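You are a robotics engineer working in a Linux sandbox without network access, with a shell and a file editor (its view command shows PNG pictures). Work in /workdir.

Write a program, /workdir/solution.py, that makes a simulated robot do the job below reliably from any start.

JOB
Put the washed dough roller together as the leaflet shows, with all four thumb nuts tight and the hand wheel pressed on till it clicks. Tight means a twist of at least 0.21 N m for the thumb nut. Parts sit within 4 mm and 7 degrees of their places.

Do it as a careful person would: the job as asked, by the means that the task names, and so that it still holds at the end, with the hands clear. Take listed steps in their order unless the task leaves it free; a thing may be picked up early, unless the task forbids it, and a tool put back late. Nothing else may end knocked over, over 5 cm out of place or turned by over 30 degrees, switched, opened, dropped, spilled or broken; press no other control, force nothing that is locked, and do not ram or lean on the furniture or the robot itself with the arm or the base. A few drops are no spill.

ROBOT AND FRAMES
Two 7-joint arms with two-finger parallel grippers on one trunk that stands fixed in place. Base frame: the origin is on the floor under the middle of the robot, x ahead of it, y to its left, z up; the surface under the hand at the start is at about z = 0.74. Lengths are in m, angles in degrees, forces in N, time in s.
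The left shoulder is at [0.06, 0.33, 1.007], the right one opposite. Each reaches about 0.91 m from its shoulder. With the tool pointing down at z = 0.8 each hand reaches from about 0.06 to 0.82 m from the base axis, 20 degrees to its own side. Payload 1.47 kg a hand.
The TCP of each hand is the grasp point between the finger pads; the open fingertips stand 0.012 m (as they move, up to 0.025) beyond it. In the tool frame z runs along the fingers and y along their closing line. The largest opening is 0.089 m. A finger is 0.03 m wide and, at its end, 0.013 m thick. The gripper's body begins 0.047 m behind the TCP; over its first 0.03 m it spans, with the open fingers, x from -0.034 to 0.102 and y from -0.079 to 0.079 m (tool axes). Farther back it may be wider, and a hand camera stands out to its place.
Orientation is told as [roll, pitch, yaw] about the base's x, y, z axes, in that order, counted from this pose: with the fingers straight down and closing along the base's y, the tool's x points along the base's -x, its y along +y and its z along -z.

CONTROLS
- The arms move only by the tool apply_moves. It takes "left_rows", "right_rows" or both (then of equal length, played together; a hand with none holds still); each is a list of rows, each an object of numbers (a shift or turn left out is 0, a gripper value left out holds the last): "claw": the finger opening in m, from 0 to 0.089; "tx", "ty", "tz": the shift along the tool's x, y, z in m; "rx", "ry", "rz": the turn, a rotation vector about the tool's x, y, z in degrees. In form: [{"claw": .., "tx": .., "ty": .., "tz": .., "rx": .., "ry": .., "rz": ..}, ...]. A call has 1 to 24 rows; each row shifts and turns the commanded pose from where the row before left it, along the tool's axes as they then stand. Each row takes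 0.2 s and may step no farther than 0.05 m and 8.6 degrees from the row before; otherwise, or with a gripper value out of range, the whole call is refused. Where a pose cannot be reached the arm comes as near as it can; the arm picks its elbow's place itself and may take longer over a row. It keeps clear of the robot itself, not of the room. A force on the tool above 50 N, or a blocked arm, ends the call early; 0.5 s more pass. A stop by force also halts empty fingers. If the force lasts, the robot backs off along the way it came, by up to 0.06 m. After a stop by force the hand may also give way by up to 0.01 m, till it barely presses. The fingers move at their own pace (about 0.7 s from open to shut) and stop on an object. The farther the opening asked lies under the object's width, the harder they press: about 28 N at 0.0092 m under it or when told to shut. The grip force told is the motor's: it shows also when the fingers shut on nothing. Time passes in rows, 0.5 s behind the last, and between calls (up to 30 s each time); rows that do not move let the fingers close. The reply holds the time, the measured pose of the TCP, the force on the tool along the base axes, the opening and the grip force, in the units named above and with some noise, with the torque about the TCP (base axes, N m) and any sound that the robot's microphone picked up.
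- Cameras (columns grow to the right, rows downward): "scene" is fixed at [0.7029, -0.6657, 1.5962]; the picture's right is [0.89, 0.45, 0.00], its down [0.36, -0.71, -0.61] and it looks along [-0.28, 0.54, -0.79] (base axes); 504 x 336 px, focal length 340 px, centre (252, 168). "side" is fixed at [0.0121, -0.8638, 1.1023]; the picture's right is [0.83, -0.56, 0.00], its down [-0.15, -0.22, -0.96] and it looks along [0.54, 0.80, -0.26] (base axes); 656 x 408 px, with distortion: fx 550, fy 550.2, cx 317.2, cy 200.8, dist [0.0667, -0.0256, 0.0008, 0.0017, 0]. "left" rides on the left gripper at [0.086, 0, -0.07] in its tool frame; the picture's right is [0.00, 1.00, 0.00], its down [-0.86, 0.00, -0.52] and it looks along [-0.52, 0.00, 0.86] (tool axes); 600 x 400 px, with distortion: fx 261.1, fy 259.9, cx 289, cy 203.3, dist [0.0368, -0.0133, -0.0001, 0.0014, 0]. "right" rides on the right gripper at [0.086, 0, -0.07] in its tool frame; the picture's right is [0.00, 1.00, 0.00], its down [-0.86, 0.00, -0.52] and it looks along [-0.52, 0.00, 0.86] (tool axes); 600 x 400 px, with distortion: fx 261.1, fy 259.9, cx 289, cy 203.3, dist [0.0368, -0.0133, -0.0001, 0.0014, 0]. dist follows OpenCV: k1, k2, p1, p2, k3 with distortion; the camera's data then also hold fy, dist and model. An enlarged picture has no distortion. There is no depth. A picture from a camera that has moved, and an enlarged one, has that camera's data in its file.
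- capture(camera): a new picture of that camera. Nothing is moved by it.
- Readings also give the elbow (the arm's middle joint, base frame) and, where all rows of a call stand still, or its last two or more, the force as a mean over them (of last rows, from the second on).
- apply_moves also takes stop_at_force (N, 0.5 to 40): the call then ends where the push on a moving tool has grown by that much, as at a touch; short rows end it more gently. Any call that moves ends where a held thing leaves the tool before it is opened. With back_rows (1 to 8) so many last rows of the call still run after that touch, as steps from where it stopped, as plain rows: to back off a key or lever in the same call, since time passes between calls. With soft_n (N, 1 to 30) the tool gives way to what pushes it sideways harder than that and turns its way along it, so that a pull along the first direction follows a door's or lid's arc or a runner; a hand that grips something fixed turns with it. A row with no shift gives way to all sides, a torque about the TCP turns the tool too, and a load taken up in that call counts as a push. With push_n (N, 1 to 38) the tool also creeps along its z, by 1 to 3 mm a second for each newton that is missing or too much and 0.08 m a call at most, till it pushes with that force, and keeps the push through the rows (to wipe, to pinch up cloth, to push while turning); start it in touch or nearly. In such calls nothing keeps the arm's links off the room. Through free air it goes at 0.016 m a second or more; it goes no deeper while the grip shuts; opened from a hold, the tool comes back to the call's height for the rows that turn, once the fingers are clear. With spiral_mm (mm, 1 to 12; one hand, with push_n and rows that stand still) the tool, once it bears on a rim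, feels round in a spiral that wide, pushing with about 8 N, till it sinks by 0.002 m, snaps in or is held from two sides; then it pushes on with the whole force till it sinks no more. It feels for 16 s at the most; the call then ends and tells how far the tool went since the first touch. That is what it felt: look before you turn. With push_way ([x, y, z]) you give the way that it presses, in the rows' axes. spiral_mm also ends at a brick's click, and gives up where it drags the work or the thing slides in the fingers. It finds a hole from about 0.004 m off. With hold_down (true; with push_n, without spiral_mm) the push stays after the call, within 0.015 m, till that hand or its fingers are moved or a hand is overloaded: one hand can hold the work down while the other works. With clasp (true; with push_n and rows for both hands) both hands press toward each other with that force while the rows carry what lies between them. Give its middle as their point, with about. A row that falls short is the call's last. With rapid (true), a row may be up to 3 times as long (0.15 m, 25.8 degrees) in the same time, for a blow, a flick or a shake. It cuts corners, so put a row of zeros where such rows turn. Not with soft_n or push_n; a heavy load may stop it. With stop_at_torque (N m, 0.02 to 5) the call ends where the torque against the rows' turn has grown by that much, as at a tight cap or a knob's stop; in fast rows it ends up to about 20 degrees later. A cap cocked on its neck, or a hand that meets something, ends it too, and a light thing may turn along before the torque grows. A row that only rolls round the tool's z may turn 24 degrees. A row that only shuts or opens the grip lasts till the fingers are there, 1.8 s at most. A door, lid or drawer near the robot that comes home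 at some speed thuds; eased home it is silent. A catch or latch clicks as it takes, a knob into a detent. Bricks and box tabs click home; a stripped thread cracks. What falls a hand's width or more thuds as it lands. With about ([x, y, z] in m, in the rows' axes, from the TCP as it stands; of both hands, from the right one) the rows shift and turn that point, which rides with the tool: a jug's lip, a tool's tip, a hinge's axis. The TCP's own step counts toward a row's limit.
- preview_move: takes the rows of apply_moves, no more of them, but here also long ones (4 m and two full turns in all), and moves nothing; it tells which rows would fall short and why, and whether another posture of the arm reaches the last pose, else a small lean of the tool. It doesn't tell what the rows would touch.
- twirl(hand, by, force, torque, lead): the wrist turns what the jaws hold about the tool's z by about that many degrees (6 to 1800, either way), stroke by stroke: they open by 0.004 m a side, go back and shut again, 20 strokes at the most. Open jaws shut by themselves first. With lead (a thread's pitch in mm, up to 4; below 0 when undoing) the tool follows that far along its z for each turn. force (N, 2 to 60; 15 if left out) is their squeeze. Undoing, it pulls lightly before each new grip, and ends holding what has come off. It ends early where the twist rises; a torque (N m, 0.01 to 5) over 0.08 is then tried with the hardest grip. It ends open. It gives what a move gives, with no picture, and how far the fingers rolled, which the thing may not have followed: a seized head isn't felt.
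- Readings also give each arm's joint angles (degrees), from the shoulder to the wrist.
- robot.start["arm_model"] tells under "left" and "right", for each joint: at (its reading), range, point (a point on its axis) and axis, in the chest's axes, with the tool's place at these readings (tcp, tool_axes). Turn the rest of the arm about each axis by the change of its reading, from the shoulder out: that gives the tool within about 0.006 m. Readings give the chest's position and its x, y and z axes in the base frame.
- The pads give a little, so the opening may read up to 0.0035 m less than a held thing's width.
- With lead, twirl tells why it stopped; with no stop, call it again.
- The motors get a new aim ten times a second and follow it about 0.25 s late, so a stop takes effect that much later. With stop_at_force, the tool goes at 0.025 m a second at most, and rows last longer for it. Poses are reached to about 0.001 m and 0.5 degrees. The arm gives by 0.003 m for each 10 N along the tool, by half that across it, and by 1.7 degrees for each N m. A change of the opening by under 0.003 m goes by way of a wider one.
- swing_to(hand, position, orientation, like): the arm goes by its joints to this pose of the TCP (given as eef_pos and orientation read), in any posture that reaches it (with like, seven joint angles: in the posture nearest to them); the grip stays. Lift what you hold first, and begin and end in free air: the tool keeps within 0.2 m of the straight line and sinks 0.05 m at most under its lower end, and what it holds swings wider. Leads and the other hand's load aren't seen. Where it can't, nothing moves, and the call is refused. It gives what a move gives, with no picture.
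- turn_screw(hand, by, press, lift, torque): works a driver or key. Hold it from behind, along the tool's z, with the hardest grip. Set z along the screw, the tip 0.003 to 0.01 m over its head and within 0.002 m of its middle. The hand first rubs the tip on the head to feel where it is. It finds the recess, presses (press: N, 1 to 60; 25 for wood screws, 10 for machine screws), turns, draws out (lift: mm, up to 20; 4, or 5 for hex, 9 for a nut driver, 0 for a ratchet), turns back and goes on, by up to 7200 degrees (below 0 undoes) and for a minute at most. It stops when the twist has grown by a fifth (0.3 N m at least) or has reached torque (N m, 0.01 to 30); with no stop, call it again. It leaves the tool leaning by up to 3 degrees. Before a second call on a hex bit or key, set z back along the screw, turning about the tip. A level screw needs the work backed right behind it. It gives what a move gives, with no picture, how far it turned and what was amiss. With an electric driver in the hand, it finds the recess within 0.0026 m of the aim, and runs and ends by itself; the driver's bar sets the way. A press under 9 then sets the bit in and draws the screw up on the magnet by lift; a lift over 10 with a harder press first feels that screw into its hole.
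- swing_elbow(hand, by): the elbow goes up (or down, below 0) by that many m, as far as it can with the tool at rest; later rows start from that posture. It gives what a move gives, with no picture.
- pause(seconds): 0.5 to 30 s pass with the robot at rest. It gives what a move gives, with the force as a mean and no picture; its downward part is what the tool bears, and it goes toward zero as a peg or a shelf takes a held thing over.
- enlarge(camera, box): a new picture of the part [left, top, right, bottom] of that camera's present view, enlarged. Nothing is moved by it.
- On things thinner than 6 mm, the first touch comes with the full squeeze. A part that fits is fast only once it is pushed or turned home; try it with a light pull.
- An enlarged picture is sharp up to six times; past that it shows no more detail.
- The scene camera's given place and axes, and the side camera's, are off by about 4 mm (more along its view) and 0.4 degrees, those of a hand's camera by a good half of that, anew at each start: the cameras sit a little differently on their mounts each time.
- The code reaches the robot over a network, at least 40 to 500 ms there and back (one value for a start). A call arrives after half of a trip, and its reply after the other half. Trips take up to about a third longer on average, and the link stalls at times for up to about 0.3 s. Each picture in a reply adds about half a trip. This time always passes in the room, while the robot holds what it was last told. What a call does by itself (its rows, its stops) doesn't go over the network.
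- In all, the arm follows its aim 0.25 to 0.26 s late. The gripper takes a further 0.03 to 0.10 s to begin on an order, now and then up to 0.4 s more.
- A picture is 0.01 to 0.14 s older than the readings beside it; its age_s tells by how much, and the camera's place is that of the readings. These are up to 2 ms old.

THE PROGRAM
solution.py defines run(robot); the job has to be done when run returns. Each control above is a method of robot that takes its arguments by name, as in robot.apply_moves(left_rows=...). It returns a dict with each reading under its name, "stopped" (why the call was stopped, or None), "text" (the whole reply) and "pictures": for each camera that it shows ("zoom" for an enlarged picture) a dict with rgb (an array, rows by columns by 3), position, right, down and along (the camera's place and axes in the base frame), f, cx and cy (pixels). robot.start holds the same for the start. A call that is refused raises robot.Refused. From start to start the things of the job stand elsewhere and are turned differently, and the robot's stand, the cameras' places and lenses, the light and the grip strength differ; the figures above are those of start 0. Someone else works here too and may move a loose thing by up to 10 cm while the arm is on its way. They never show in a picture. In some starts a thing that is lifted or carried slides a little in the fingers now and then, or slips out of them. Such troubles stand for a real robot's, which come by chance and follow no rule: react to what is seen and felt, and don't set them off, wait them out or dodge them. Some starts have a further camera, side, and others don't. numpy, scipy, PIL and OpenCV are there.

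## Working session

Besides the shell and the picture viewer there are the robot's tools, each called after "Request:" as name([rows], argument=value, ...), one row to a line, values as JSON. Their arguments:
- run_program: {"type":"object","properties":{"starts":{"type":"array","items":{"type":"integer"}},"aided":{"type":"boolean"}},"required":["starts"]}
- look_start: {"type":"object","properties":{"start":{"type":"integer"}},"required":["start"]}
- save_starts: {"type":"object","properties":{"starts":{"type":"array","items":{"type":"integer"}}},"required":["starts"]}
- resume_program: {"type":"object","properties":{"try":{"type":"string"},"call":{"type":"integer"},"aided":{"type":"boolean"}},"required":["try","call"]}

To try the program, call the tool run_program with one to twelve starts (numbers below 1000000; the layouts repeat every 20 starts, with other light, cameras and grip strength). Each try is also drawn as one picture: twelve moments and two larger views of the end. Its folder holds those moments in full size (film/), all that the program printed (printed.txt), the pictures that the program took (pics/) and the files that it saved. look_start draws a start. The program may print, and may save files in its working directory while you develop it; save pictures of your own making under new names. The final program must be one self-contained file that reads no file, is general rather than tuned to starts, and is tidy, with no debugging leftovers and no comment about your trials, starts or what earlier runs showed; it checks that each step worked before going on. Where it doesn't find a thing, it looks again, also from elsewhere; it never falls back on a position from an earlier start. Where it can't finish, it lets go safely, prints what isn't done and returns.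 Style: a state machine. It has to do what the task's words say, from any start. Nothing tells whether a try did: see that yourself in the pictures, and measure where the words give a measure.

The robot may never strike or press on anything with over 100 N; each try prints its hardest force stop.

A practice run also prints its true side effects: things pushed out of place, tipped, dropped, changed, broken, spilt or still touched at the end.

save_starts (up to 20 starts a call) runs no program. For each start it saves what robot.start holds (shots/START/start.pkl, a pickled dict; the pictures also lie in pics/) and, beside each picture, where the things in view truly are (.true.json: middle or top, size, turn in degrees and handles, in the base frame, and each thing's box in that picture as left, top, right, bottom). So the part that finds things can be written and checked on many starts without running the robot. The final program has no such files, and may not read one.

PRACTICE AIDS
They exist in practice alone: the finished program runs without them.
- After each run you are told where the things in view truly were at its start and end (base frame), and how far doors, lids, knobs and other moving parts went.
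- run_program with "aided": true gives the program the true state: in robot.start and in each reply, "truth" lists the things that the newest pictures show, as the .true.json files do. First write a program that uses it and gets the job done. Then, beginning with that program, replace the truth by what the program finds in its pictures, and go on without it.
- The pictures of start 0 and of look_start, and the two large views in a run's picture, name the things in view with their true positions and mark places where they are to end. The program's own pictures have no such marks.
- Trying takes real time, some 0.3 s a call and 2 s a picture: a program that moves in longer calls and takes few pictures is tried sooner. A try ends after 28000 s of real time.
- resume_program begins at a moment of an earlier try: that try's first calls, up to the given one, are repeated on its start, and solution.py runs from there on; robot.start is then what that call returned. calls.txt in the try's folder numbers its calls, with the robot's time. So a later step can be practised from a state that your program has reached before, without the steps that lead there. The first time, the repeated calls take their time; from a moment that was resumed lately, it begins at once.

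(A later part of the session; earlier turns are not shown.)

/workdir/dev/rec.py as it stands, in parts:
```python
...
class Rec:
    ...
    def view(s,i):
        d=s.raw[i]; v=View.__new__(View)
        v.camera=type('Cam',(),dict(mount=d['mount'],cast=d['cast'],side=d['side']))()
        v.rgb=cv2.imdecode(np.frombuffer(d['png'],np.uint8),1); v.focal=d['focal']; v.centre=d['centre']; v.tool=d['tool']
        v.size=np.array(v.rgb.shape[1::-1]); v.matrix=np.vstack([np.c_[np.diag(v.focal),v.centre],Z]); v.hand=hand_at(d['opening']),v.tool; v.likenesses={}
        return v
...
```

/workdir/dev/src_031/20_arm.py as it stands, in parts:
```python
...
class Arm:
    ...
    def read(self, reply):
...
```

```bash
cd /workdir; grep -n "TROUBLE" runs/031_start26{2,4,9}/log.txt; grep -n -B22 -A6 "TROUBLE" runs/031_start264/log.txt | cut -c1-230 | head -90
```

```text
runs/031_start262/log.txt:588:  818.3  1326 #435 TROUBLE clear Trouble('there is no way to bring the thumb nut to its seat')
runs/031_start264/log.txt:211:  299.8   439 #163 TROUBLE pick Trouble('the fingers did not close on the gap block as they should')
runs/031_start264/log.txt:256:  378.8   523 #206 TROUBLE carry Trouble('the gap block cannot be brought home in this grip')
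runs/031_start269/log.txt:376:  611.3   786 #280 TROUBLE pick Trouble('the fingers met something on their way to the top block')
runs/031_start269/log.txt:612: 1035.6  1443 #465 TROUBLE carry Dropped('the thumb nut has left the fingers')
runs/031_start269/log.txt:636: 1059.1  1472 #477 TROUBLE check Trouble('the thumb nut is not in its seat')
189-  272.2   408 #145      r 0r {'hand': 'right', 'position': [0.5358664420605856, -0.010866442060585488, 0.8604612077437149], 'orientation': [-1.2722218725854067e-14, -45.0, 135.0], 'like': [18.647351696108238, 41.58805688172966
190-  273.7   411 #146      r 4r  p[535.8 -10.9 825.3] o[  0.5 -44.9 134.8] F[ 0.1 -0.2 -0.4] T[0.01, 0.0, -0.03] w28.1 e[ 28.8 -25.1 118. ] 
191-  276.5   414 #147      r 7r {'stop_at_force': 3} p[535.1 -11.5 781.6] o[  0.  -45.1 134.9] F[-0.2 -0.3 -0.2] T[0.02, 0.0, 0.02] w28.1 e[ 30.1 -24.6 115.9] 
192-  278.7   417 #148      r 14r {'stop_at_force': 3} p[536.5  -9.6 771.7] o[ -0.1 -45.1 135. ] F[ 1.3 -0.3  0.8] T[0.0, 0.0, -0.01] w28.1 e[ 30.5 -24.7 115.3] stopped in row 7 (right hand): the force on the tool changed by as mu
193-  279.8   418 #149      r 1r  p[536.5  -9.7 771.6] o[ -0.1 -45.1 134.9] F[0.  0.2 0.2] T[0.01, -0.04, 0.01] w36.6 e[ 30.5 -24.7 115.3] 
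194-  281.9   420 #150      r 7r  p[535.2 -10.4 816.5] o[ -0.1 -45.1 134.9] F[-0.1  0.1  0.2] T[0.01, -0.02, -0.01] w36.6 e[ 29.1 -25.  117.3] 
195-  281.9   420 #150 CHOOSE gap block
196-  283.5   422 #151      r 4r  p[535.  -11.1 851.8] o[ -0.1 -45.1 134.9] F[0.  0.  0.3] T[-0.03, 0.01, 0.02] w36.6 e[ 28.2 -25.5 119.1] 
197-  285.3   424 #152      r 0r {'hand': 'right', 'position': [0.48644943693573217, 0.03987625444365654, 0.9745922793888396], 'orientation': [0.0, -1.2722218725854067e-14, 135.46286836932157], 'like': [40.95245514674228, 17.98305
198-  287.8   426 #154      r 0r {'hand': 'right', 'position': [0.4045613062792406, 0.07114737775286005, 0.9454087326071309], 'orientation': [0.0, 0.0, -144.53713163067843], 'like': [49.35747305216867, 12.256238816535731, 2.186631
199-  287.8   428 #155   orient gap block v[39, 40] sup 0.66/0.62 n 284 d[-0.3  0.6  0.5] z[-0. -0. 10.]  0.4s
200-  287.8   428 #155 PLAN gap block
201-  287.8   429 #156   plan right cost 2.9 grip p[ 0.   0.  23.8] z[ 0.  0. -1.] w0.028 open 0.046 pick 0.0 goal [-85.   0.  78.] 0.3s
202-  287.8   429 #156 PICK gap block
203-  290.3   430 #157      r 0r {'hand': 'right', 'position': [0.52521433329978, 0.0018638644362977746, 0.9383443820768822], 'orientation': [0.026918724657400295, 0.2024312451396181, -135.0700636680391], 'like': [35.5223164903976
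204-  292.2   432 #158      r 6r  p[524.3   0.2 834.6] o[   0.     0.3 -135.2] F[ 0.5 -0.  -0.3] T[0.01, -0.01, 0.01] w46.0 e[ 20.8 -22.3 124.6] 
205-  292.2   434 #159   fit pick gap block v[41, 39, 40] sup 0.61 n 421 d[ 0.  -0.1 -0.1] r[-0.1 -0.  -0.1] 
206-  292.2   434 #159   fit pick gap block v[41] sup 0.54 n 133 d[ 0.2 -0.1 -0.4] r[0.3 0.3 0.2] 
207-  295.4   436 #160      r 8r {'stop_at_force': 5} p[525.3   2.8 789.7] o[   0.3    0.  -134.8] F[ 0.4  0.  -0.2] T[-0.03, -0.02, -0.01] w46.0 e[ 22.1 -21.1 122.7] 
208-  297.3   438 #161      r 6r {'stop_at_force': 5} p[525.3   1.5 780. ] o[   0.3    0.  -135.3] F[-0.3  0.4 -0.3] T[0.0, 0.0, 0.0] w46.0 e[ 22.4 -21.1 122.3] 
209-  298.5   438 #162      r 1r  p[525.3   1.6 780.1] o[   0.3    0.1 -135.3] F[ 0.  -0.1 -0.1] T[-0.01, 0.0, 0.04] w0.1 e[ 22.4 -21.1 122.3] 
210-  299.8   439 #163      r 1r  p[525.3   1.6 780.1] o[   0.3    0.1 -135.3] F[ 0.2 -0.2 -0.2] T[0.03, -0.02, 0.0] w45.7 e[ 22.4 -21.1 122.3] 
211:  299.8   439 #163 TROUBLE pick Trouble('the fingers did not close on the gap block as they should')
212-  299.8   439 #163 RECOVER gap block
213-  304.1   442 #164      r 18r  p[ 527.     0.  1010.8] o[   0.3    0.1 -135.3] F[-0.  -0.1 -0. ] T[0.01, -0.01, 0.0] w45.7 e[ 17.8 -24.5 126.7] 
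214-  304.1   442 #164 SURVEY gap block
215-  307.3   445 #165      r 0r {'hand': 'right', 'position': [0.6080833822101099, -0.2887894367922214, 1.0477559581436808], 'orientation': [0.0, -7.999999999999998, -80.0], 'like': [7.696223931150888, 13.67125061476148, 6.783526
216-  308.6   447 #166      r 1r  p[ 608.4 -288.9 1047.7] o[ -0.1  -7.8 -80. ] F[-0.1 -0.   0.1] T[-0.03, -0.01, -0.01] w88.6 e[ 18.1 -31.1 127.9] 
217-  311.4   451 #168      r 0r {'hand': 'right', 'position': [0.40366469068918553, -0.38580312984325194, 1.0547496462123396], 'orientation': [0.0, 7.999999999999986, -149.99999999999997], 'like': [-12.63928714606954, -30.7132110
--
234-  353.3   501 #191      l 0r {'hand': 'left', 'position': [0.24, 0.453662050298415, 1.08], 'orientation': [0.0, 0.0, -157.73079343990378], 'like': [-34.56954123286975, -51.21031945500242, 2.415233711236358e-14, 138.23980602459
235-  353.3   501 #192   plan right cost 3.0 grip p[ 0.   0.  23.8] z[ 0.  0. -1.] w0.028 open 0.046 pick 0.1 goal [-85.   0.  78.] 0.4s
236-  353.3   501 #192 PICK gap block
237-  359.0   504 #193      r 24r  p[611.8  -7.9 870.6] o[  -0.9    3.4 -135.5] F[0.5 0.3 0.1] T[-0.07, -0.04, 0.01] w88.6 e[ 28.7 -29.6 119.5] 
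238-  360.4   505 #194      r 4r  p[616.7 -10.5 836.6] o[  -0.9    3.5 -135.5] F[ 0.3 -0.2  0.2] T[0.01, -0.01, 0.02] w45.5 e[ 29.7 -29.4 118.6] 
239-  360.4   507 #195   fit pick gap block v[54, 52, 53] sup 0.67 n 514 d[ 0.  -0.1 -0.3] r[-0.3 -0.   0. ] 
240-  360.4   507 #195   fit pick gap block v[54] sup 0.54 n 133 d[ 0.1 -0.3 -0.6] r[-1.5  1.3  0.3] 
241-  363.8   508 #196      r 8r {'stop_at_force': 5} p[613.   -8.4 787.8] o[  -0.2    3.6 -135.5] F[ 0.  -0.1  0. ] T[0.02, 0.0, -0.01] w45.5 e[ 30.8 -28.7 116.6] 
242-  365.4   509 #197      r 5r {'stop_at_force': 5} p[614.1  -7.  781.4] o[  -0.2    3.6 -135.5] F[ 0.1  0.  -0.2] T[0.0, -0.02, 0.03] w45.5 e[ 30.8 -28.4 116. ] 
243-  367.4   511 #198      r 3r  p[613.3  -8.7 780.7] o[  -0.9    3.5 -135.5] F[-0.1  0.1  0. ] T[0.01, 0.02, -0.01] w45.5 e[ 31.  -28.8 116.1] 
244-  368.7   512 #199      r 1r  p[613.4  -8.8 780.9] o[  -0.9    3.5 -135.5] F[ 0.3  0.1 -0.1] T[0.01, -0.02, -0.02] w27.8 e[ 31.  -28.8 116.1] 
245-  370.6   513 #200      r 6r  p[613.2  -9.2 805.5] o[  -0.9    3.5 -135.6] F[-0.1 -0.   0.1] T[-0.02, 0.02, 0.01] w27.8 e[ 30.3 -28.8 117.3] 
246-  370.6   513 #200 CARRY gap block
247-  371.9   515 #201      r 3r  p[613.6  -8.7 823.6] o[  -0.9    3.5 -135.5] F[-0.   0.   0.2] T[-0.02, -0.01, -0.01] w27.8 e[ 29.8 -29.1 117.9] 
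248-  373.6   516 #202      r 0r {'hand': 'right', 'position': [0.5338368662470575, 0.027417585056842914, 0.8239883424857324], 'orientation': [-1.11922141150905, 1.9618873269589843, -150.88142842867222], 'like': [36.79305319551807
249-  374.8   518 #203      r 3r  p[533.4  26.  806.3] o[  -1.1    1.9 -150.8] F[ 0.1 -0.  -0.5] T[-0.02, 0.0, 0.02] w27.8 e[ 22.6 -20.9 122.6] 
250-  377.1   520 #204      r 8r  p[532.3  27.9 963.6] o[  -1.1    1.9 -150.8] F[-0.4 -0.3  0.1] T[0.02, 0.01, 0.01] w27.8 e[ 18.9 -23.8 125.7] 
251-  378.8   521 #205      r 0r {'hand': 'right', 'position': [0.4015649766588202, 0.08844689348491443, 0.9632932487080279], 'orientation': [0.0, -1.2722218725854067e-14, -176.34520101087227], 'like': [50.790834870138475, 13.6085
252-  378.8   523 #206   fit measure gap block v[55] sup 0.46 n 119 d[-0.1 -0.3 -0.9] r[-0.3  2.6 -0.1] 
253-  378.8   523 #206   fit measure gap block v[55] sup 0.49 n 119 d[-0.8 -0.3 -1.6] r[-0.6  3.4 -0.4] 
254-  378.8   523 #206   fit measure base v[55] sup 0.58 n 144 d[ 0.4 -0.5 -0. ] r[0. 0. 0.] 
255-  378.8   523 #206   fit measure base v[55] sup 0.58 n 144 d[ 0.5 -0.6 -0. ] r[0. 0. 0.] 
256:  378.8   523 #206 TROUBLE carry Trouble('the gap block cannot be brought home in this grip')
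257-  378.8   523 #206 SET_DOWN gap block
258-  381.8   526 #207      r 0r {'hand': 'right', 'position': [0.6125602081831345, -0.009507789829280066, 0.9620224728352119], 'orientation': [-0.5843992506824444, 6.121105803637233, -135.4174095991589], 'like': [29.4175048047326
259-  383.8   528 #208      r 7r  p[612.7 -10.3 835.8] o[  -0.7    6.1 -135.5] F[ 0.5  0.1 -0.3] T[0.02, -0.02, 0.02] w27.8 e[ 25.  -22.5 121.2] 
260-  386.6   530 #209      r 7r {'stop_at_force': 3} p[612.4 -10.2 791.5] o[  -0.7    6.1 -135.5] F[ 0.4  0.2 -0.1] T[0.03, 0.01, 0.02] w27.8 e[ 26.  -22.1 119.6] 
261-  388.9   532 #210      r 14r {'stop_at_force': 3} p[612.8  -9.  781.2] o[  -0.7    6.1 -135.5] F[ 0.  -0.4  0.4] T[0.02, -0.01, -0.01] w27.8 e[ 26.5 -22.  119.4] stopped in row 8 (right hand): the force on the tool changed by
262-  389.9   533 #211      r 1r  p[612.9  -8.9 781.2] o[  -0.3    5.8 -135.4] F[-0.2  0.1  0.1] T[-0.02, -0.01, -0.02] w36.5 e[ 26.2 -21.8 119.2] 
```

```bash
cd /workdir; ls runs/031_start264/film; grep -n "fit check gap" runs/031_start264/log.txt | cut -c1-200; grep -n -B14 -A10 "TROUBLE" runs/031_start262/log.txt | cut -c1-420; grep -n -B12 -A3 "TROUBLE pick" runs/031_start269/log.txt | cut -c1-260
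```

```text
00_0s.png
01_60s.png
02_96s.png
03_138s.png
04_204s.png
05_288s.png
06_414s.png
07_581s.png
08_797s.png
09_936s.png
10_1100s.png
11_1282s.png
168:  242.2   371 #129   fit check gap block v[34, 35] sup 0.62 n 216 d[-0.3 -0.3  0.4] r[ 0.3 -0.1  0. ] 
169:  242.2   371 #129   fit check gap block v[34, 35] sup 0.63 n 215 d[-0.4 -0.3  0.5] r[ 0.3  0.2 -0. ] 
316:  487.8   660 #262   fit check gap block v[70, 71] sup 0.66 n 215 d[ 0.  -0.1  0.6] r[ 0.1  0.1 -0.4] 
317:  487.8   660 #262   fit check gap block v[70, 71] sup 0.66 n 215 d[0. 0. 1.] r[ 1.   0.2 -0.7] 
574-  808.3  1304 #426 CHECK thumb nut
575-  809.9  1306 #427      l 0r {'hand': 'left', 'position': [0.4396537633342105, 0.12775938155375072, 1.1129713869195668], 'orientation': [0.0, -1.2722218725854067e-14, 107.2318233239373], 'like': [28.05278528436629, -8.745724658572609, 8.945310041616142e-16, 102.4743184289537, 0.0032758937461898527, 86.27971556644222, -44.70122713371662]} p[ 439.5  128.1 1113.2] o[  0.    0.1 107.2] F[ 0.8 -0.5  0.1] T[0.0, 0.01, 
576-  811.6  1309 #429      l 0r {'hand': 'left', 'position': [0.4758924162854949, 0.21358875495342114, 1.0837878401378582], 'orientation': [0.0, 0.0, 147.2318233239373], 'like': [15.647018258168291, -9.071094378844485, 4.1993261028698e-15, 107.59822770758105, 0.0030706482660582844, 81.48117600304896, -17.107029499243787]} p[ 476.1  214.5 1083.6] o[  0.   -0.2 147.3] F[-0.4 -0.1  0.6] T[0.01, 0.01, 0.0] w44.2 e[  6.8
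577-  811.6  1310 #430   fit check thumb nut v[85, 86] sup 0.65 n 164 d[-0.  -0.2  0.9] r[0.  0.2 0. ] 
578-  811.6  1310 #430   fit check thumb nut v[85, 86] sup 0.66 n 165 d[-0.  -0.2  1.1] r[-0.2  0.9  0.2] 
579-  811.6  1310 #430 CHOOSE thumb nut
580-  814.3  1313 #431      l 0r {'hand': 'left', 'position': [0.24, 0.5, 1.08], 'orientation': [0.0, -1.2722218725854067e-14, -153.45340591751344], 'like': [-43.34956358417678, -45.284956914084596, 9.332940143419507e-14, 135.4958826456532, 0.006282753995624413, 89.79738349951958, -16.790125494690038]} p[ 239.6  500.1 1079.7] o[   0.1    0.2 -153.5] F[-0.1  0.2  1. ] T[-0.02, 0.01, -0.01] w44.2 e[ -7.   21.6 124.9] 
581-  815.9  1314 #432      r 0r {'hand': 'right', 'position': [0.3003881952429453, -0.36321771928868457, 0.9583506447781921], 'orientation': [0.0, -1.2722218725854067e-14, -172.31266788312004], 'like': [-7.904429556592666, -47.97236562253452, -4.0204199020374766e-14, 156.79682884574729, -0.0016271365723280334, 71.17975826369876, -15.586610073446304]} p[ 300.4 -362.7  958.3] o[   0.2   -0.2 -172.3] F[ 0.3 -0.9 -0.7] 
582-  818.3  1318 #434      r 0r {'hand': 'right', 'position': [0.3719879456244777, -0.2635856489701916, 0.9399981896488109], 'orientation': [0.0, 0.0, -132.31266788312004], 'like': [11.992355943228505, -28.290375435212457, -4.4825942541876446e-14, 148.17122946378717, -0.0018153731589672236, 60.12336810189461, -35.690400637343195]} p[ 371.9 -264.5  939.5] o[   0.    -0.1 -132.5] F[0.1 0.  0.4] T[-0.02, -0.03, -0.01] 
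583-  818.3  1319 #435   fit either_way_up thumb nut v[87, 88] sup 0.35 n 214 d[-0.  -0.1 -0.3] r[1.9 1.5 1.5] 
584-  818.3  1319 #435   orient thumb nut v[87, 88] sup 0.59/0.53 n 168 d[-0.3 -0.4 -0.1] z[-0.2 -0.1 10. ]  0.4s
585-  818.3  1319 #435 PLAN thumb nut
586-  818.3  1326 #435   plan left cost 0.0 grip p[ 0.   0.  28.2] z[ 0.  0. -1.] w0.03 open 0.048 pick 0.0 goal [ 85.  36. 147.] 6.6s
587-  818.3  1326 #435 CLEAR thumb nut
588:  818.3  1326 #435 TROUBLE clear Trouble('there is no way to bring the thumb nut to its seat')
589-  818.3  1326 #435 RECOVER thumb nut
590-  828.5  1334 #436      r 8r  p[ 372.1 -264.2 1009.6] o[   0.1   -0.1 -132.5] F[ 0.1  0.1 -0. ] T[0.03, 0.03, 0.01] w36.2 e[ -4.4 -34.8 128.2] 
591-  828.5  1334 #436 SURVEY thumb nut
592-  830.9  1337 #437      r 0r {'hand': 'right', 'position': [0.6080833822101099, -0.13219000915146273, 1.0477559581436808], 'orientation': [0.0, -7.999999999999998, -80.0], 'like': [23.03517242277609, 23.173664982552644, -2.5842006786891076e-15, 73.30101047735732, -7.784112509319592, 85.3845205792838, -76.22177728652947]} p[ 608.6 -132.  1047.3] o[ -0.1  -7.9 -80. ] F[ 1.7  0.  -0.4] T[-0.02, 0.03, 0.01] w36.2 e[ 
593-  832.2  1339 #438      r 1r  p[ 608.5 -132.4 1047.4] o[  0.   -7.9 -80.1] F[-0.1 -0.1 -0.2] T[0.03, 0.0, 0.01] w89.1 e[ 21.2 -26.7 125.6] 
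594-  834.6  1343 #440      r 0r {'hand': 'right', 'position': [0.40366469068918553, -0.22920370220249325, 1.0547496462123396], 'orientation': [0.0, 7.999999999999986, -149.99999999999997], 'like': [15.066762207143833, -30.117581458766153, 1.2865095205685437e-14, 132.5367407508213, 2.188003565039471, 69.86553445050828, -15.543969026196672]} p[ 403.6 -228.8 1054.4] o[   0.     8.1 -150.3] F[ 0.9  0.7 -0.6] T[-0.04, -0
595-  838.3  1347 #442      r 0r {'hand': 'right', 'position': [0.39881809175321364, 0.0422746181587199, 1.055305474002727], 'orientation': [1.2722218725854067e-14, 4.999999999999981, 120.00000000000001], 'like': [49.87607440360194, 6.075510347172812, -3.2364628692236177e-15, 94.95280321895646, -4.76258601341459, 80.71083372335004, 110.71841649478559]} p[ 399.1   42.6 1055.7] o[ -0.2   5.  120. ] F[-0.4 -0.2 -1. ] T[
596-  840.5  1350 #444      r 0r {'hand': 'right', 'position': [0.5323539812090483, 0.11698224086845173, 1.055305474002727], 'orientation': [0.0, 4.999999999999995, 160.0], 'like': [45.14648973705509, 39.85371472758511, -1.9431201257066173e-14, 46.38526485146623, -4.533630231024629, 91.6538560326657, 64.93424080057034]} p[ 532.3  116.8 1055.2] o[  0.    4.9 159.9] F[ 0.2  0.2 -0.7] T[-0.01, -0.02, 0.02] w89.1 e[ 22.2
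597-  846.3  1357 #446      r 24r  p[ 243.2 -500.1 1081. ] o[-0.1  0.  76.6] F[-0.3  0.5  0.3] T[-0.03, 0.0, -0.02] w89.1 e[-14.7 -38.8 121.2] 
598-  847.2  1358 #447      r 1r  p[ 243.4 -499.6 1080.7] o[ 0.   0.1 76.7] F[0.  0.5 0.1] T[0.03, 0.02, -0.01] w89.1 e[-14.7 -38.8 121.2] 
364-  596.6   769 #271 CHOOSE top block
365-  600.1   772 #272      r 0r {'hand': 'right', 'position': [0.2449400681171459, -0.3982243513357628, 0.9713580037986292], 'orientation': [0.0, 0.0, -149.88119793380798], 'like': [-20.178921364378194, -60.55939714105492, 2.3456590775793434e-14, 159.83153057
366-  602.5   775 #274      r 0r {'hand': 'right', 'position': [0.21344382414938276, -0.4859050671279301, 0.9421744570169207], 'orientation': [0.0, -1.2722218725854067e-14, 170.11880206619202], 'like': [-45.37685660819641, -54.30234739515439, 7.63333123551244e
367-  602.5   777 #275   orient top block v[58, 59] sup 0.72/0.69 n 272 d[ 0.  -0.5  0.3] z[-0.1  0.2 10. ]  0.3s
368-  602.5   777 #275 PLAN top block
369-  602.5   779 #276   plan right cost 2.4 grip p[ 0.   0.  26.8] z[ 0.  0. -1.] w0.028 open 0.046 pick 0.9 goal [-85.    0.  122.6] 0.4s
370-  602.5   779 #276 PICK top block
371-  606.6   781 #277      r 0r {'hand': 'right', 'position': [0.29319125393079426, -0.3708951246842344, 0.8350316583829454], 'orientation': [0.29450874811373234, -1.2128079015082949, 160.58002197082155], 'like': [-9.826110401674047, -35.47988331740041, 2.569
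372-  608.0   782 #278      r 1r  p[ 293.2 -371.   835. ] o[  0.4  -1.1 160.5] F[ 0.1  0.2 -0. ] T[-0.02, 0.01, 0.05] w45.4 e[ -6.6 -30.2 127.7] 
373-  608.0   784 #279   fit pick top block v[60, 58, 59] sup 0.66 n 397 d[ 0.  -0.  -0.1] r[ 0.  -0.2  0. ] 
374-  608.0   784 #279   fit pick top block v[60] sup 0.62 n 125 d[ 0.  -0.2 -0.4] r[ 0.3 -1.1  0.1] 
375-  611.3   786 #280      r 8r {'stop_at_force': 5} p[ 293.6 -371.4  808.4] o[  0.4  -1.1 160.5] F[-0.2  0.3  0.4] T[-0.03, -0.03, 0.01] w45.4 e[ -3.5 -31.1 129. ] stopped in row 5 (right hand): the force on the tool changed by as much as was asked; the comm
376:  611.3   786 #280 TROUBLE pick Trouble('the fingers met something on their way to the top block')
377-  611.3   786 #280 RECOVER top block
378-  615.5   790 #281      r 16r  p[ 292.8 -372.  1010.9] o[  0.1  -1.2 160.6] F[0.2 0.  0.5] T[0.01, 0.0, 0.01] w45.4 e[-12.5 -29.1 124. ] 
379-  615.5   790 #281 SURVEY top block
```

View /workdir/runs/031_start264/film.png

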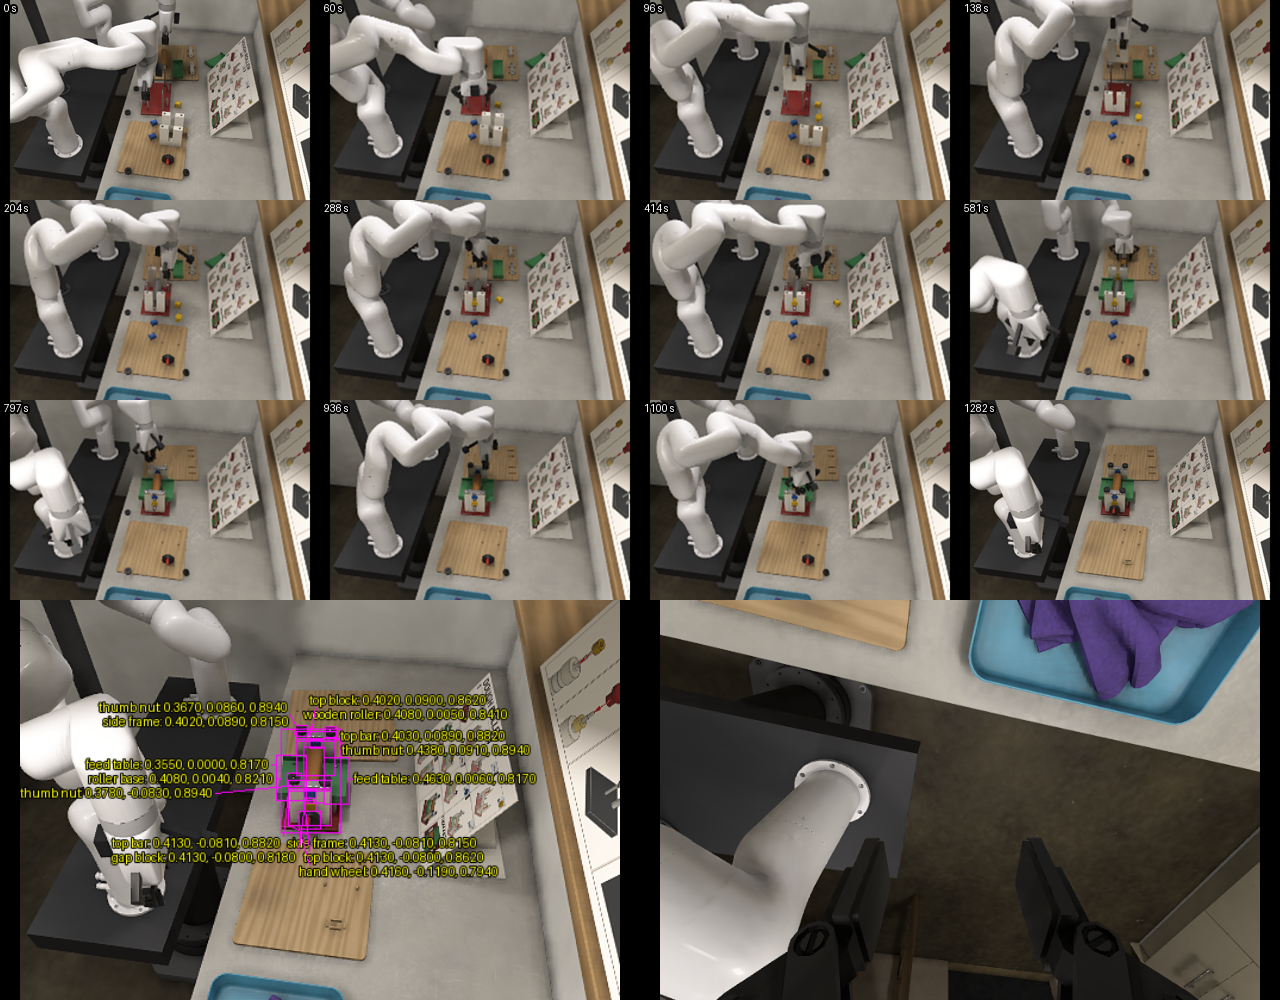

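```bash
cd /workdir; cat dev/t_c1.py | head -40; grep -n -A40 "TROUBLE pick" runs/031_start269/log.txt | grep -v " 0r " | cut -c1-330 | head -40; grep -n -B6 -A2 "TROUBLE pick" runs/030_start249/log.txt | cut -c1-260
```

```text
exec(open('/workdir/dev/rec.py').read())
r=Rec(sys.argv[1]); ims=[]
for i in map(int,sys.argv[2:]):
    f=[f for f in r.fits() if i in f.ids and f.kind is not BASE][0]
    ims+=[crop(r.view(i),f.kind.shape,f.at,f.blockers,size=400,marks=m,pad=.4) for m in (0,1)]
sheet(ims,4)
376:  611.3   786 #280 TROUBLE pick Trouble('the fingers met something on their way to the top block')
377-  611.3   786 #280 RECOVER top block
378-  615.5   790 #281      r 16r  p[ 292.8 -372.  1010.9] o[  0.1  -1.2 160.6] F[0.2 0.  0.5] T[0.01, 0.0, 0.01] w45.4 e[-12.5 -29.1 124. ] 
379-  615.5   790 #281 SURVEY top block
381-  620.3   795 #283      r 1r  p[ 608.1 -192.7 1047.9] o[  0.   -8.2 -80. ] F[-0.3 -0.  -0. ] T[0.02, -0.01, -0.02] w88.7 e[ 19.6 -28.6 126.8] 
386-  642.6   818 #293      r 24r  p[ 235.7 -498.3 1080.5] o[   0.2   -0.1 -163.3] F[-0.5 -0.2 -0.3] T[0.02, 0.01, 0.0] w88.7 e[-14.5 -35.1 122. ] 
388-  648.5   822 #295      l 1r  p[ 608.2  392.3 1047.9] o[-0.1 -8.  80.1] F[ 0.1  0.2 -0.1] T[-0.01, 0.01, -0.03] w88.6 e[ 17.5  33.6 128.3] 
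393-  665.4   840 #304   fit find_base base v10 sup 0.41 n 486 d[-0.1 -0.2  0. ] r[0.  0.  0.1] 
394-  665.4   846 #304   scene [('base', [414, 99, 746]), ('top bar', [575, 467, 760]), ('top bar', [559, 318, 761]), ('hand wheel', [512, -251, 775]), ('thumb nut', [661, -119, 747]), ('thumb nut', [608, -7, 747]), ('thumb nut', [308, -243, 756]), ('thumb nut', [426, -357, 747]), ('top block', [296, -369, 753])] front 0.2505
395-  665.4   846 #304 CHOOSE top block
399-  679.1   860 #309   orient top block v[71, 72] sup 0.67/0.65 n 286 d[-4.1 -2.7  0.4] z[-0.2  0.2 10. ]  0.4s
400-  679.1   860 #309 PLAN top block
401-  679.1   865 #310   plan right cost 6.4 grip p[-3.8  0.  21.4] z[ 0.2  0.  -1. ] w0.028 open 0.046 pick 0.4 goal ('RELAY', array([ 375., -135.,  762.])) 3.0s
402-  679.1   865 #310 PICK top block
404-  687.3   867 #312      r 1r  p[ 295.4 -367.7  829.5] o[  -1.1  -10.9 -109. ] F[-0.1  0.  -0.2] T[-0.01, -0.01, -0.03] w45.7 e[ -4.2 -32.7 129. ] 
405-  687.3   869 #313   fit pick top block v[73, 71, 72] sup 0.64 n 401 d[ 0.1 -0.  -0. ] r[-0.  -0.2 -0.2] 
406-  687.3   869 #313   fit pick top block v[73] sup 0.63 n 115 d[ 0.3 -0.4 -0.4] r[-0.2 -0.6 -0.1] 
407-  691.4   872 #314      r 8r {'stop_at_force': 5} p[ 292.5 -368.4  783.9] o[  -1.2  -11.  -109. ] F[-0.1 -0.2 -0. ] T[0.0, 0.01, 0.03] w45.7 e[  0.9 -32.4 130. ] 
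408-  693.6   873 #315      r 6r {'stop_at_force': 5} p[ 295.1 -367.6  773.6] o[  -1.1  -10.9 -109.5] F[ 0.3 -0.  -0.1] T[0.02, -0.02, -0.02] w45.7 e[  2.9 -32.5 130.1] 
409-  695.2   875 #316      r 3r  p[ 294.8 -367.9  774.3] o[  -1.1  -10.9 -109.5] F[-0.2 -0.1 -0.2] T[0.02, -0.02, 0.01] w45.7 e[  2.8 -32.7 130.4] 
410-  696.8   876 #317      r 1r  p[ 294.8 -368.   774.2] o[  -1.1  -10.9 -109.5] F[ 0.2 -0.  -0.1] T[-0.02, 0.04, -0.03] w28.0 e[  2.7 -32.5 130.1] 
411-  699.1   880 #318      r 6r  p[ 294.5 -368.   799.7] o[  -1.1  -10.9 -109.5] F[ 0.2  0.2 -0.4] T[0.0, -0.02, -0.01] w28.0 e[ -1.  -32.8 129.6] 
412-  699.1   880 #318 SET_DOWN top block
413-  701.0   885 #319      r 4r  p[ 295.7 -367.6  847. ] o[  -1.1  -10.9 -109.5] F[-0.4  0.4 -0. ] T[0.04, 0.04, 0.0] w28.0 e[ -5.2 -32.6 128.1] 
415-  705.0   891 #321      r 3r  p[ 378.2 -132.4  838.4] o[   0.    -9.7 -135. ] F[-0.2 -0.2 -0.1] T[0.03, -0.02, -0.01] w28.0 e[ 10.4 -30.1 129.9] 
416-  708.2   895 #322      r 7r {'stop_at_force': 3} p[ 377.3 -133.4  792. ] o[   0.   -10.2 -135. ] F[-0.1 -0.1 -0.4] T[0.0, 0.02, 0.01] w28.0 e[ 13.7 -28.2 128.9] 
219-  355.4   524 #167   fit pick feed table v[40] sup 0.61 n 152 d[-0.2 -0.1 -0.9] r[ 0.3 -0.2 -0.2] 
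220-  355.4   524 #167   fit pick feed table v[40] sup 0.61 n 152 d[-0.   0.  -0.1] r[ 0.1 -0.  -0. ] 
221-  359.2   528 #168      r 8r {'stop_at_force': 5} p[575.4  37.  787.1] o[  -0.2    9.3 -158.4] F[0.1 0.1 0.1] T[0.0, -0.01, 0.02] w23.7 e[ 21.  -16.1 120. ] 
222-  361.3   531 #169      r 6r {'stop_at_force': 5} p[577.5  36.3 777.8] o[  -0.1    9.8 -157.9] F[ 0.  -0.  -0.2] T[0.0, -0.01, 0.0] w23.7 e[ 21.2 -15.8 119.6] 
223-  362.7   532 #170      r 1r  p[577.5  36.4 777.9] o[  -0.1    9.8 -157.9] F[ 0.2  0.1 -0.3] T[0.0, 0.0, 0.01] w0.2 e[ 21.2 -15.8 119.6] 
224-  364.2   534 #171      r 1r  p[577.5  36.4 777.9] o[  -0.1    9.8 -157.9] F[-0.1  0.1  0.3] T[0.01, 0.03, 0.01] w23.9 e[ 21.2 -15.8 119.6] 
225:  364.2   534 #171 TROUBLE pick Trouble('the fingers did not close on the feed table as they should')
226-  364.2   534 #171 RECOVER feed table
227-  368.6   538 #172      r 18r  p[ 577.5   36.7 1010.2] o[  -0.2    9.8 -157.9] F[-0.2  0.1  0.4] T[-0.02, 0.01, 0.01] w23.9 e[ 17.5 -20.  125.5] 
--
430-  676.0   956 #336 PICK top block
431-  679.4   958 #337      r 0r {'hand': 'right', 'position': [0.29345304563716534, -0.3705740814401679, 0.8359347873485466], 'orientation': [0.8407958849665416, -1.6378424272360899, 160.75955073684716], 'like': [-9.404733696235636, -35.10764763744053, -3.344
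432-  680.7   959 #338      r 1r  p[ 293.  -370.4  836. ] o[  1.1  -1.6 160.6] F[-0.1  0.2 -0.2] T[0.01, 0.05, -0.01] w45.7 e[ -6.4 -30.5 127.8] 
433-  680.7   961 #339   fit pick top block v[87, 85, 86] sup 0.61 n 411 d[ 0.1  0.3 -0.5] r[ 0.7 -0.6 -0. ] 
434-  680.7   961 #339   fit pick top block v[87] sup 0.57 n 125 d[ 0.3  0.2 -0.4] r[-0.4 -0.8  0.2] 
435-  683.7   967 #340      r 8r {'stop_at_force': 5} p[ 293.9 -372.   808.7] o[  0.   -1.2 161.1] F[-0.5 -0.6  1.5] T[-0.04, 0.04, -0.02] w45.7 e[ -3.5 -31.5 128.8] stopped in row 5 (right hand): the force on the tool changed by as much as was asked; the comm
436:  683.7   967 #340 TROUBLE pick Trouble('the fingers met something on their way to the top block')
437-  683.7   967 #340 RECOVER top block
438-  687.9   974 #341      r 16r  p[ 294.1 -372.4 1010.7] o[ -0.1  -1.2 161.1] F[-0.2 -0.1  0.1] T[-0.01, 0.05, 0.02] w45.7 e[-12.3 -29.6 123.9] 
```

```bash
cd /workdir; cat > /tmp/v.py <<'E'
exec(open('/workdir/dev/rec.py').read())
r=Rec('031_start269')
ims=[r.view(i).rgb for i in (58,59,60,73)]
im=np.vstack([np.hstack(ims[:2]),np.hstack(ims[2:])])
cv2.imwrite('/workdir/dev/v.png',im[:,:,::-1])
E
python /tmp/v.py && echo ok
```

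```text
ok
```

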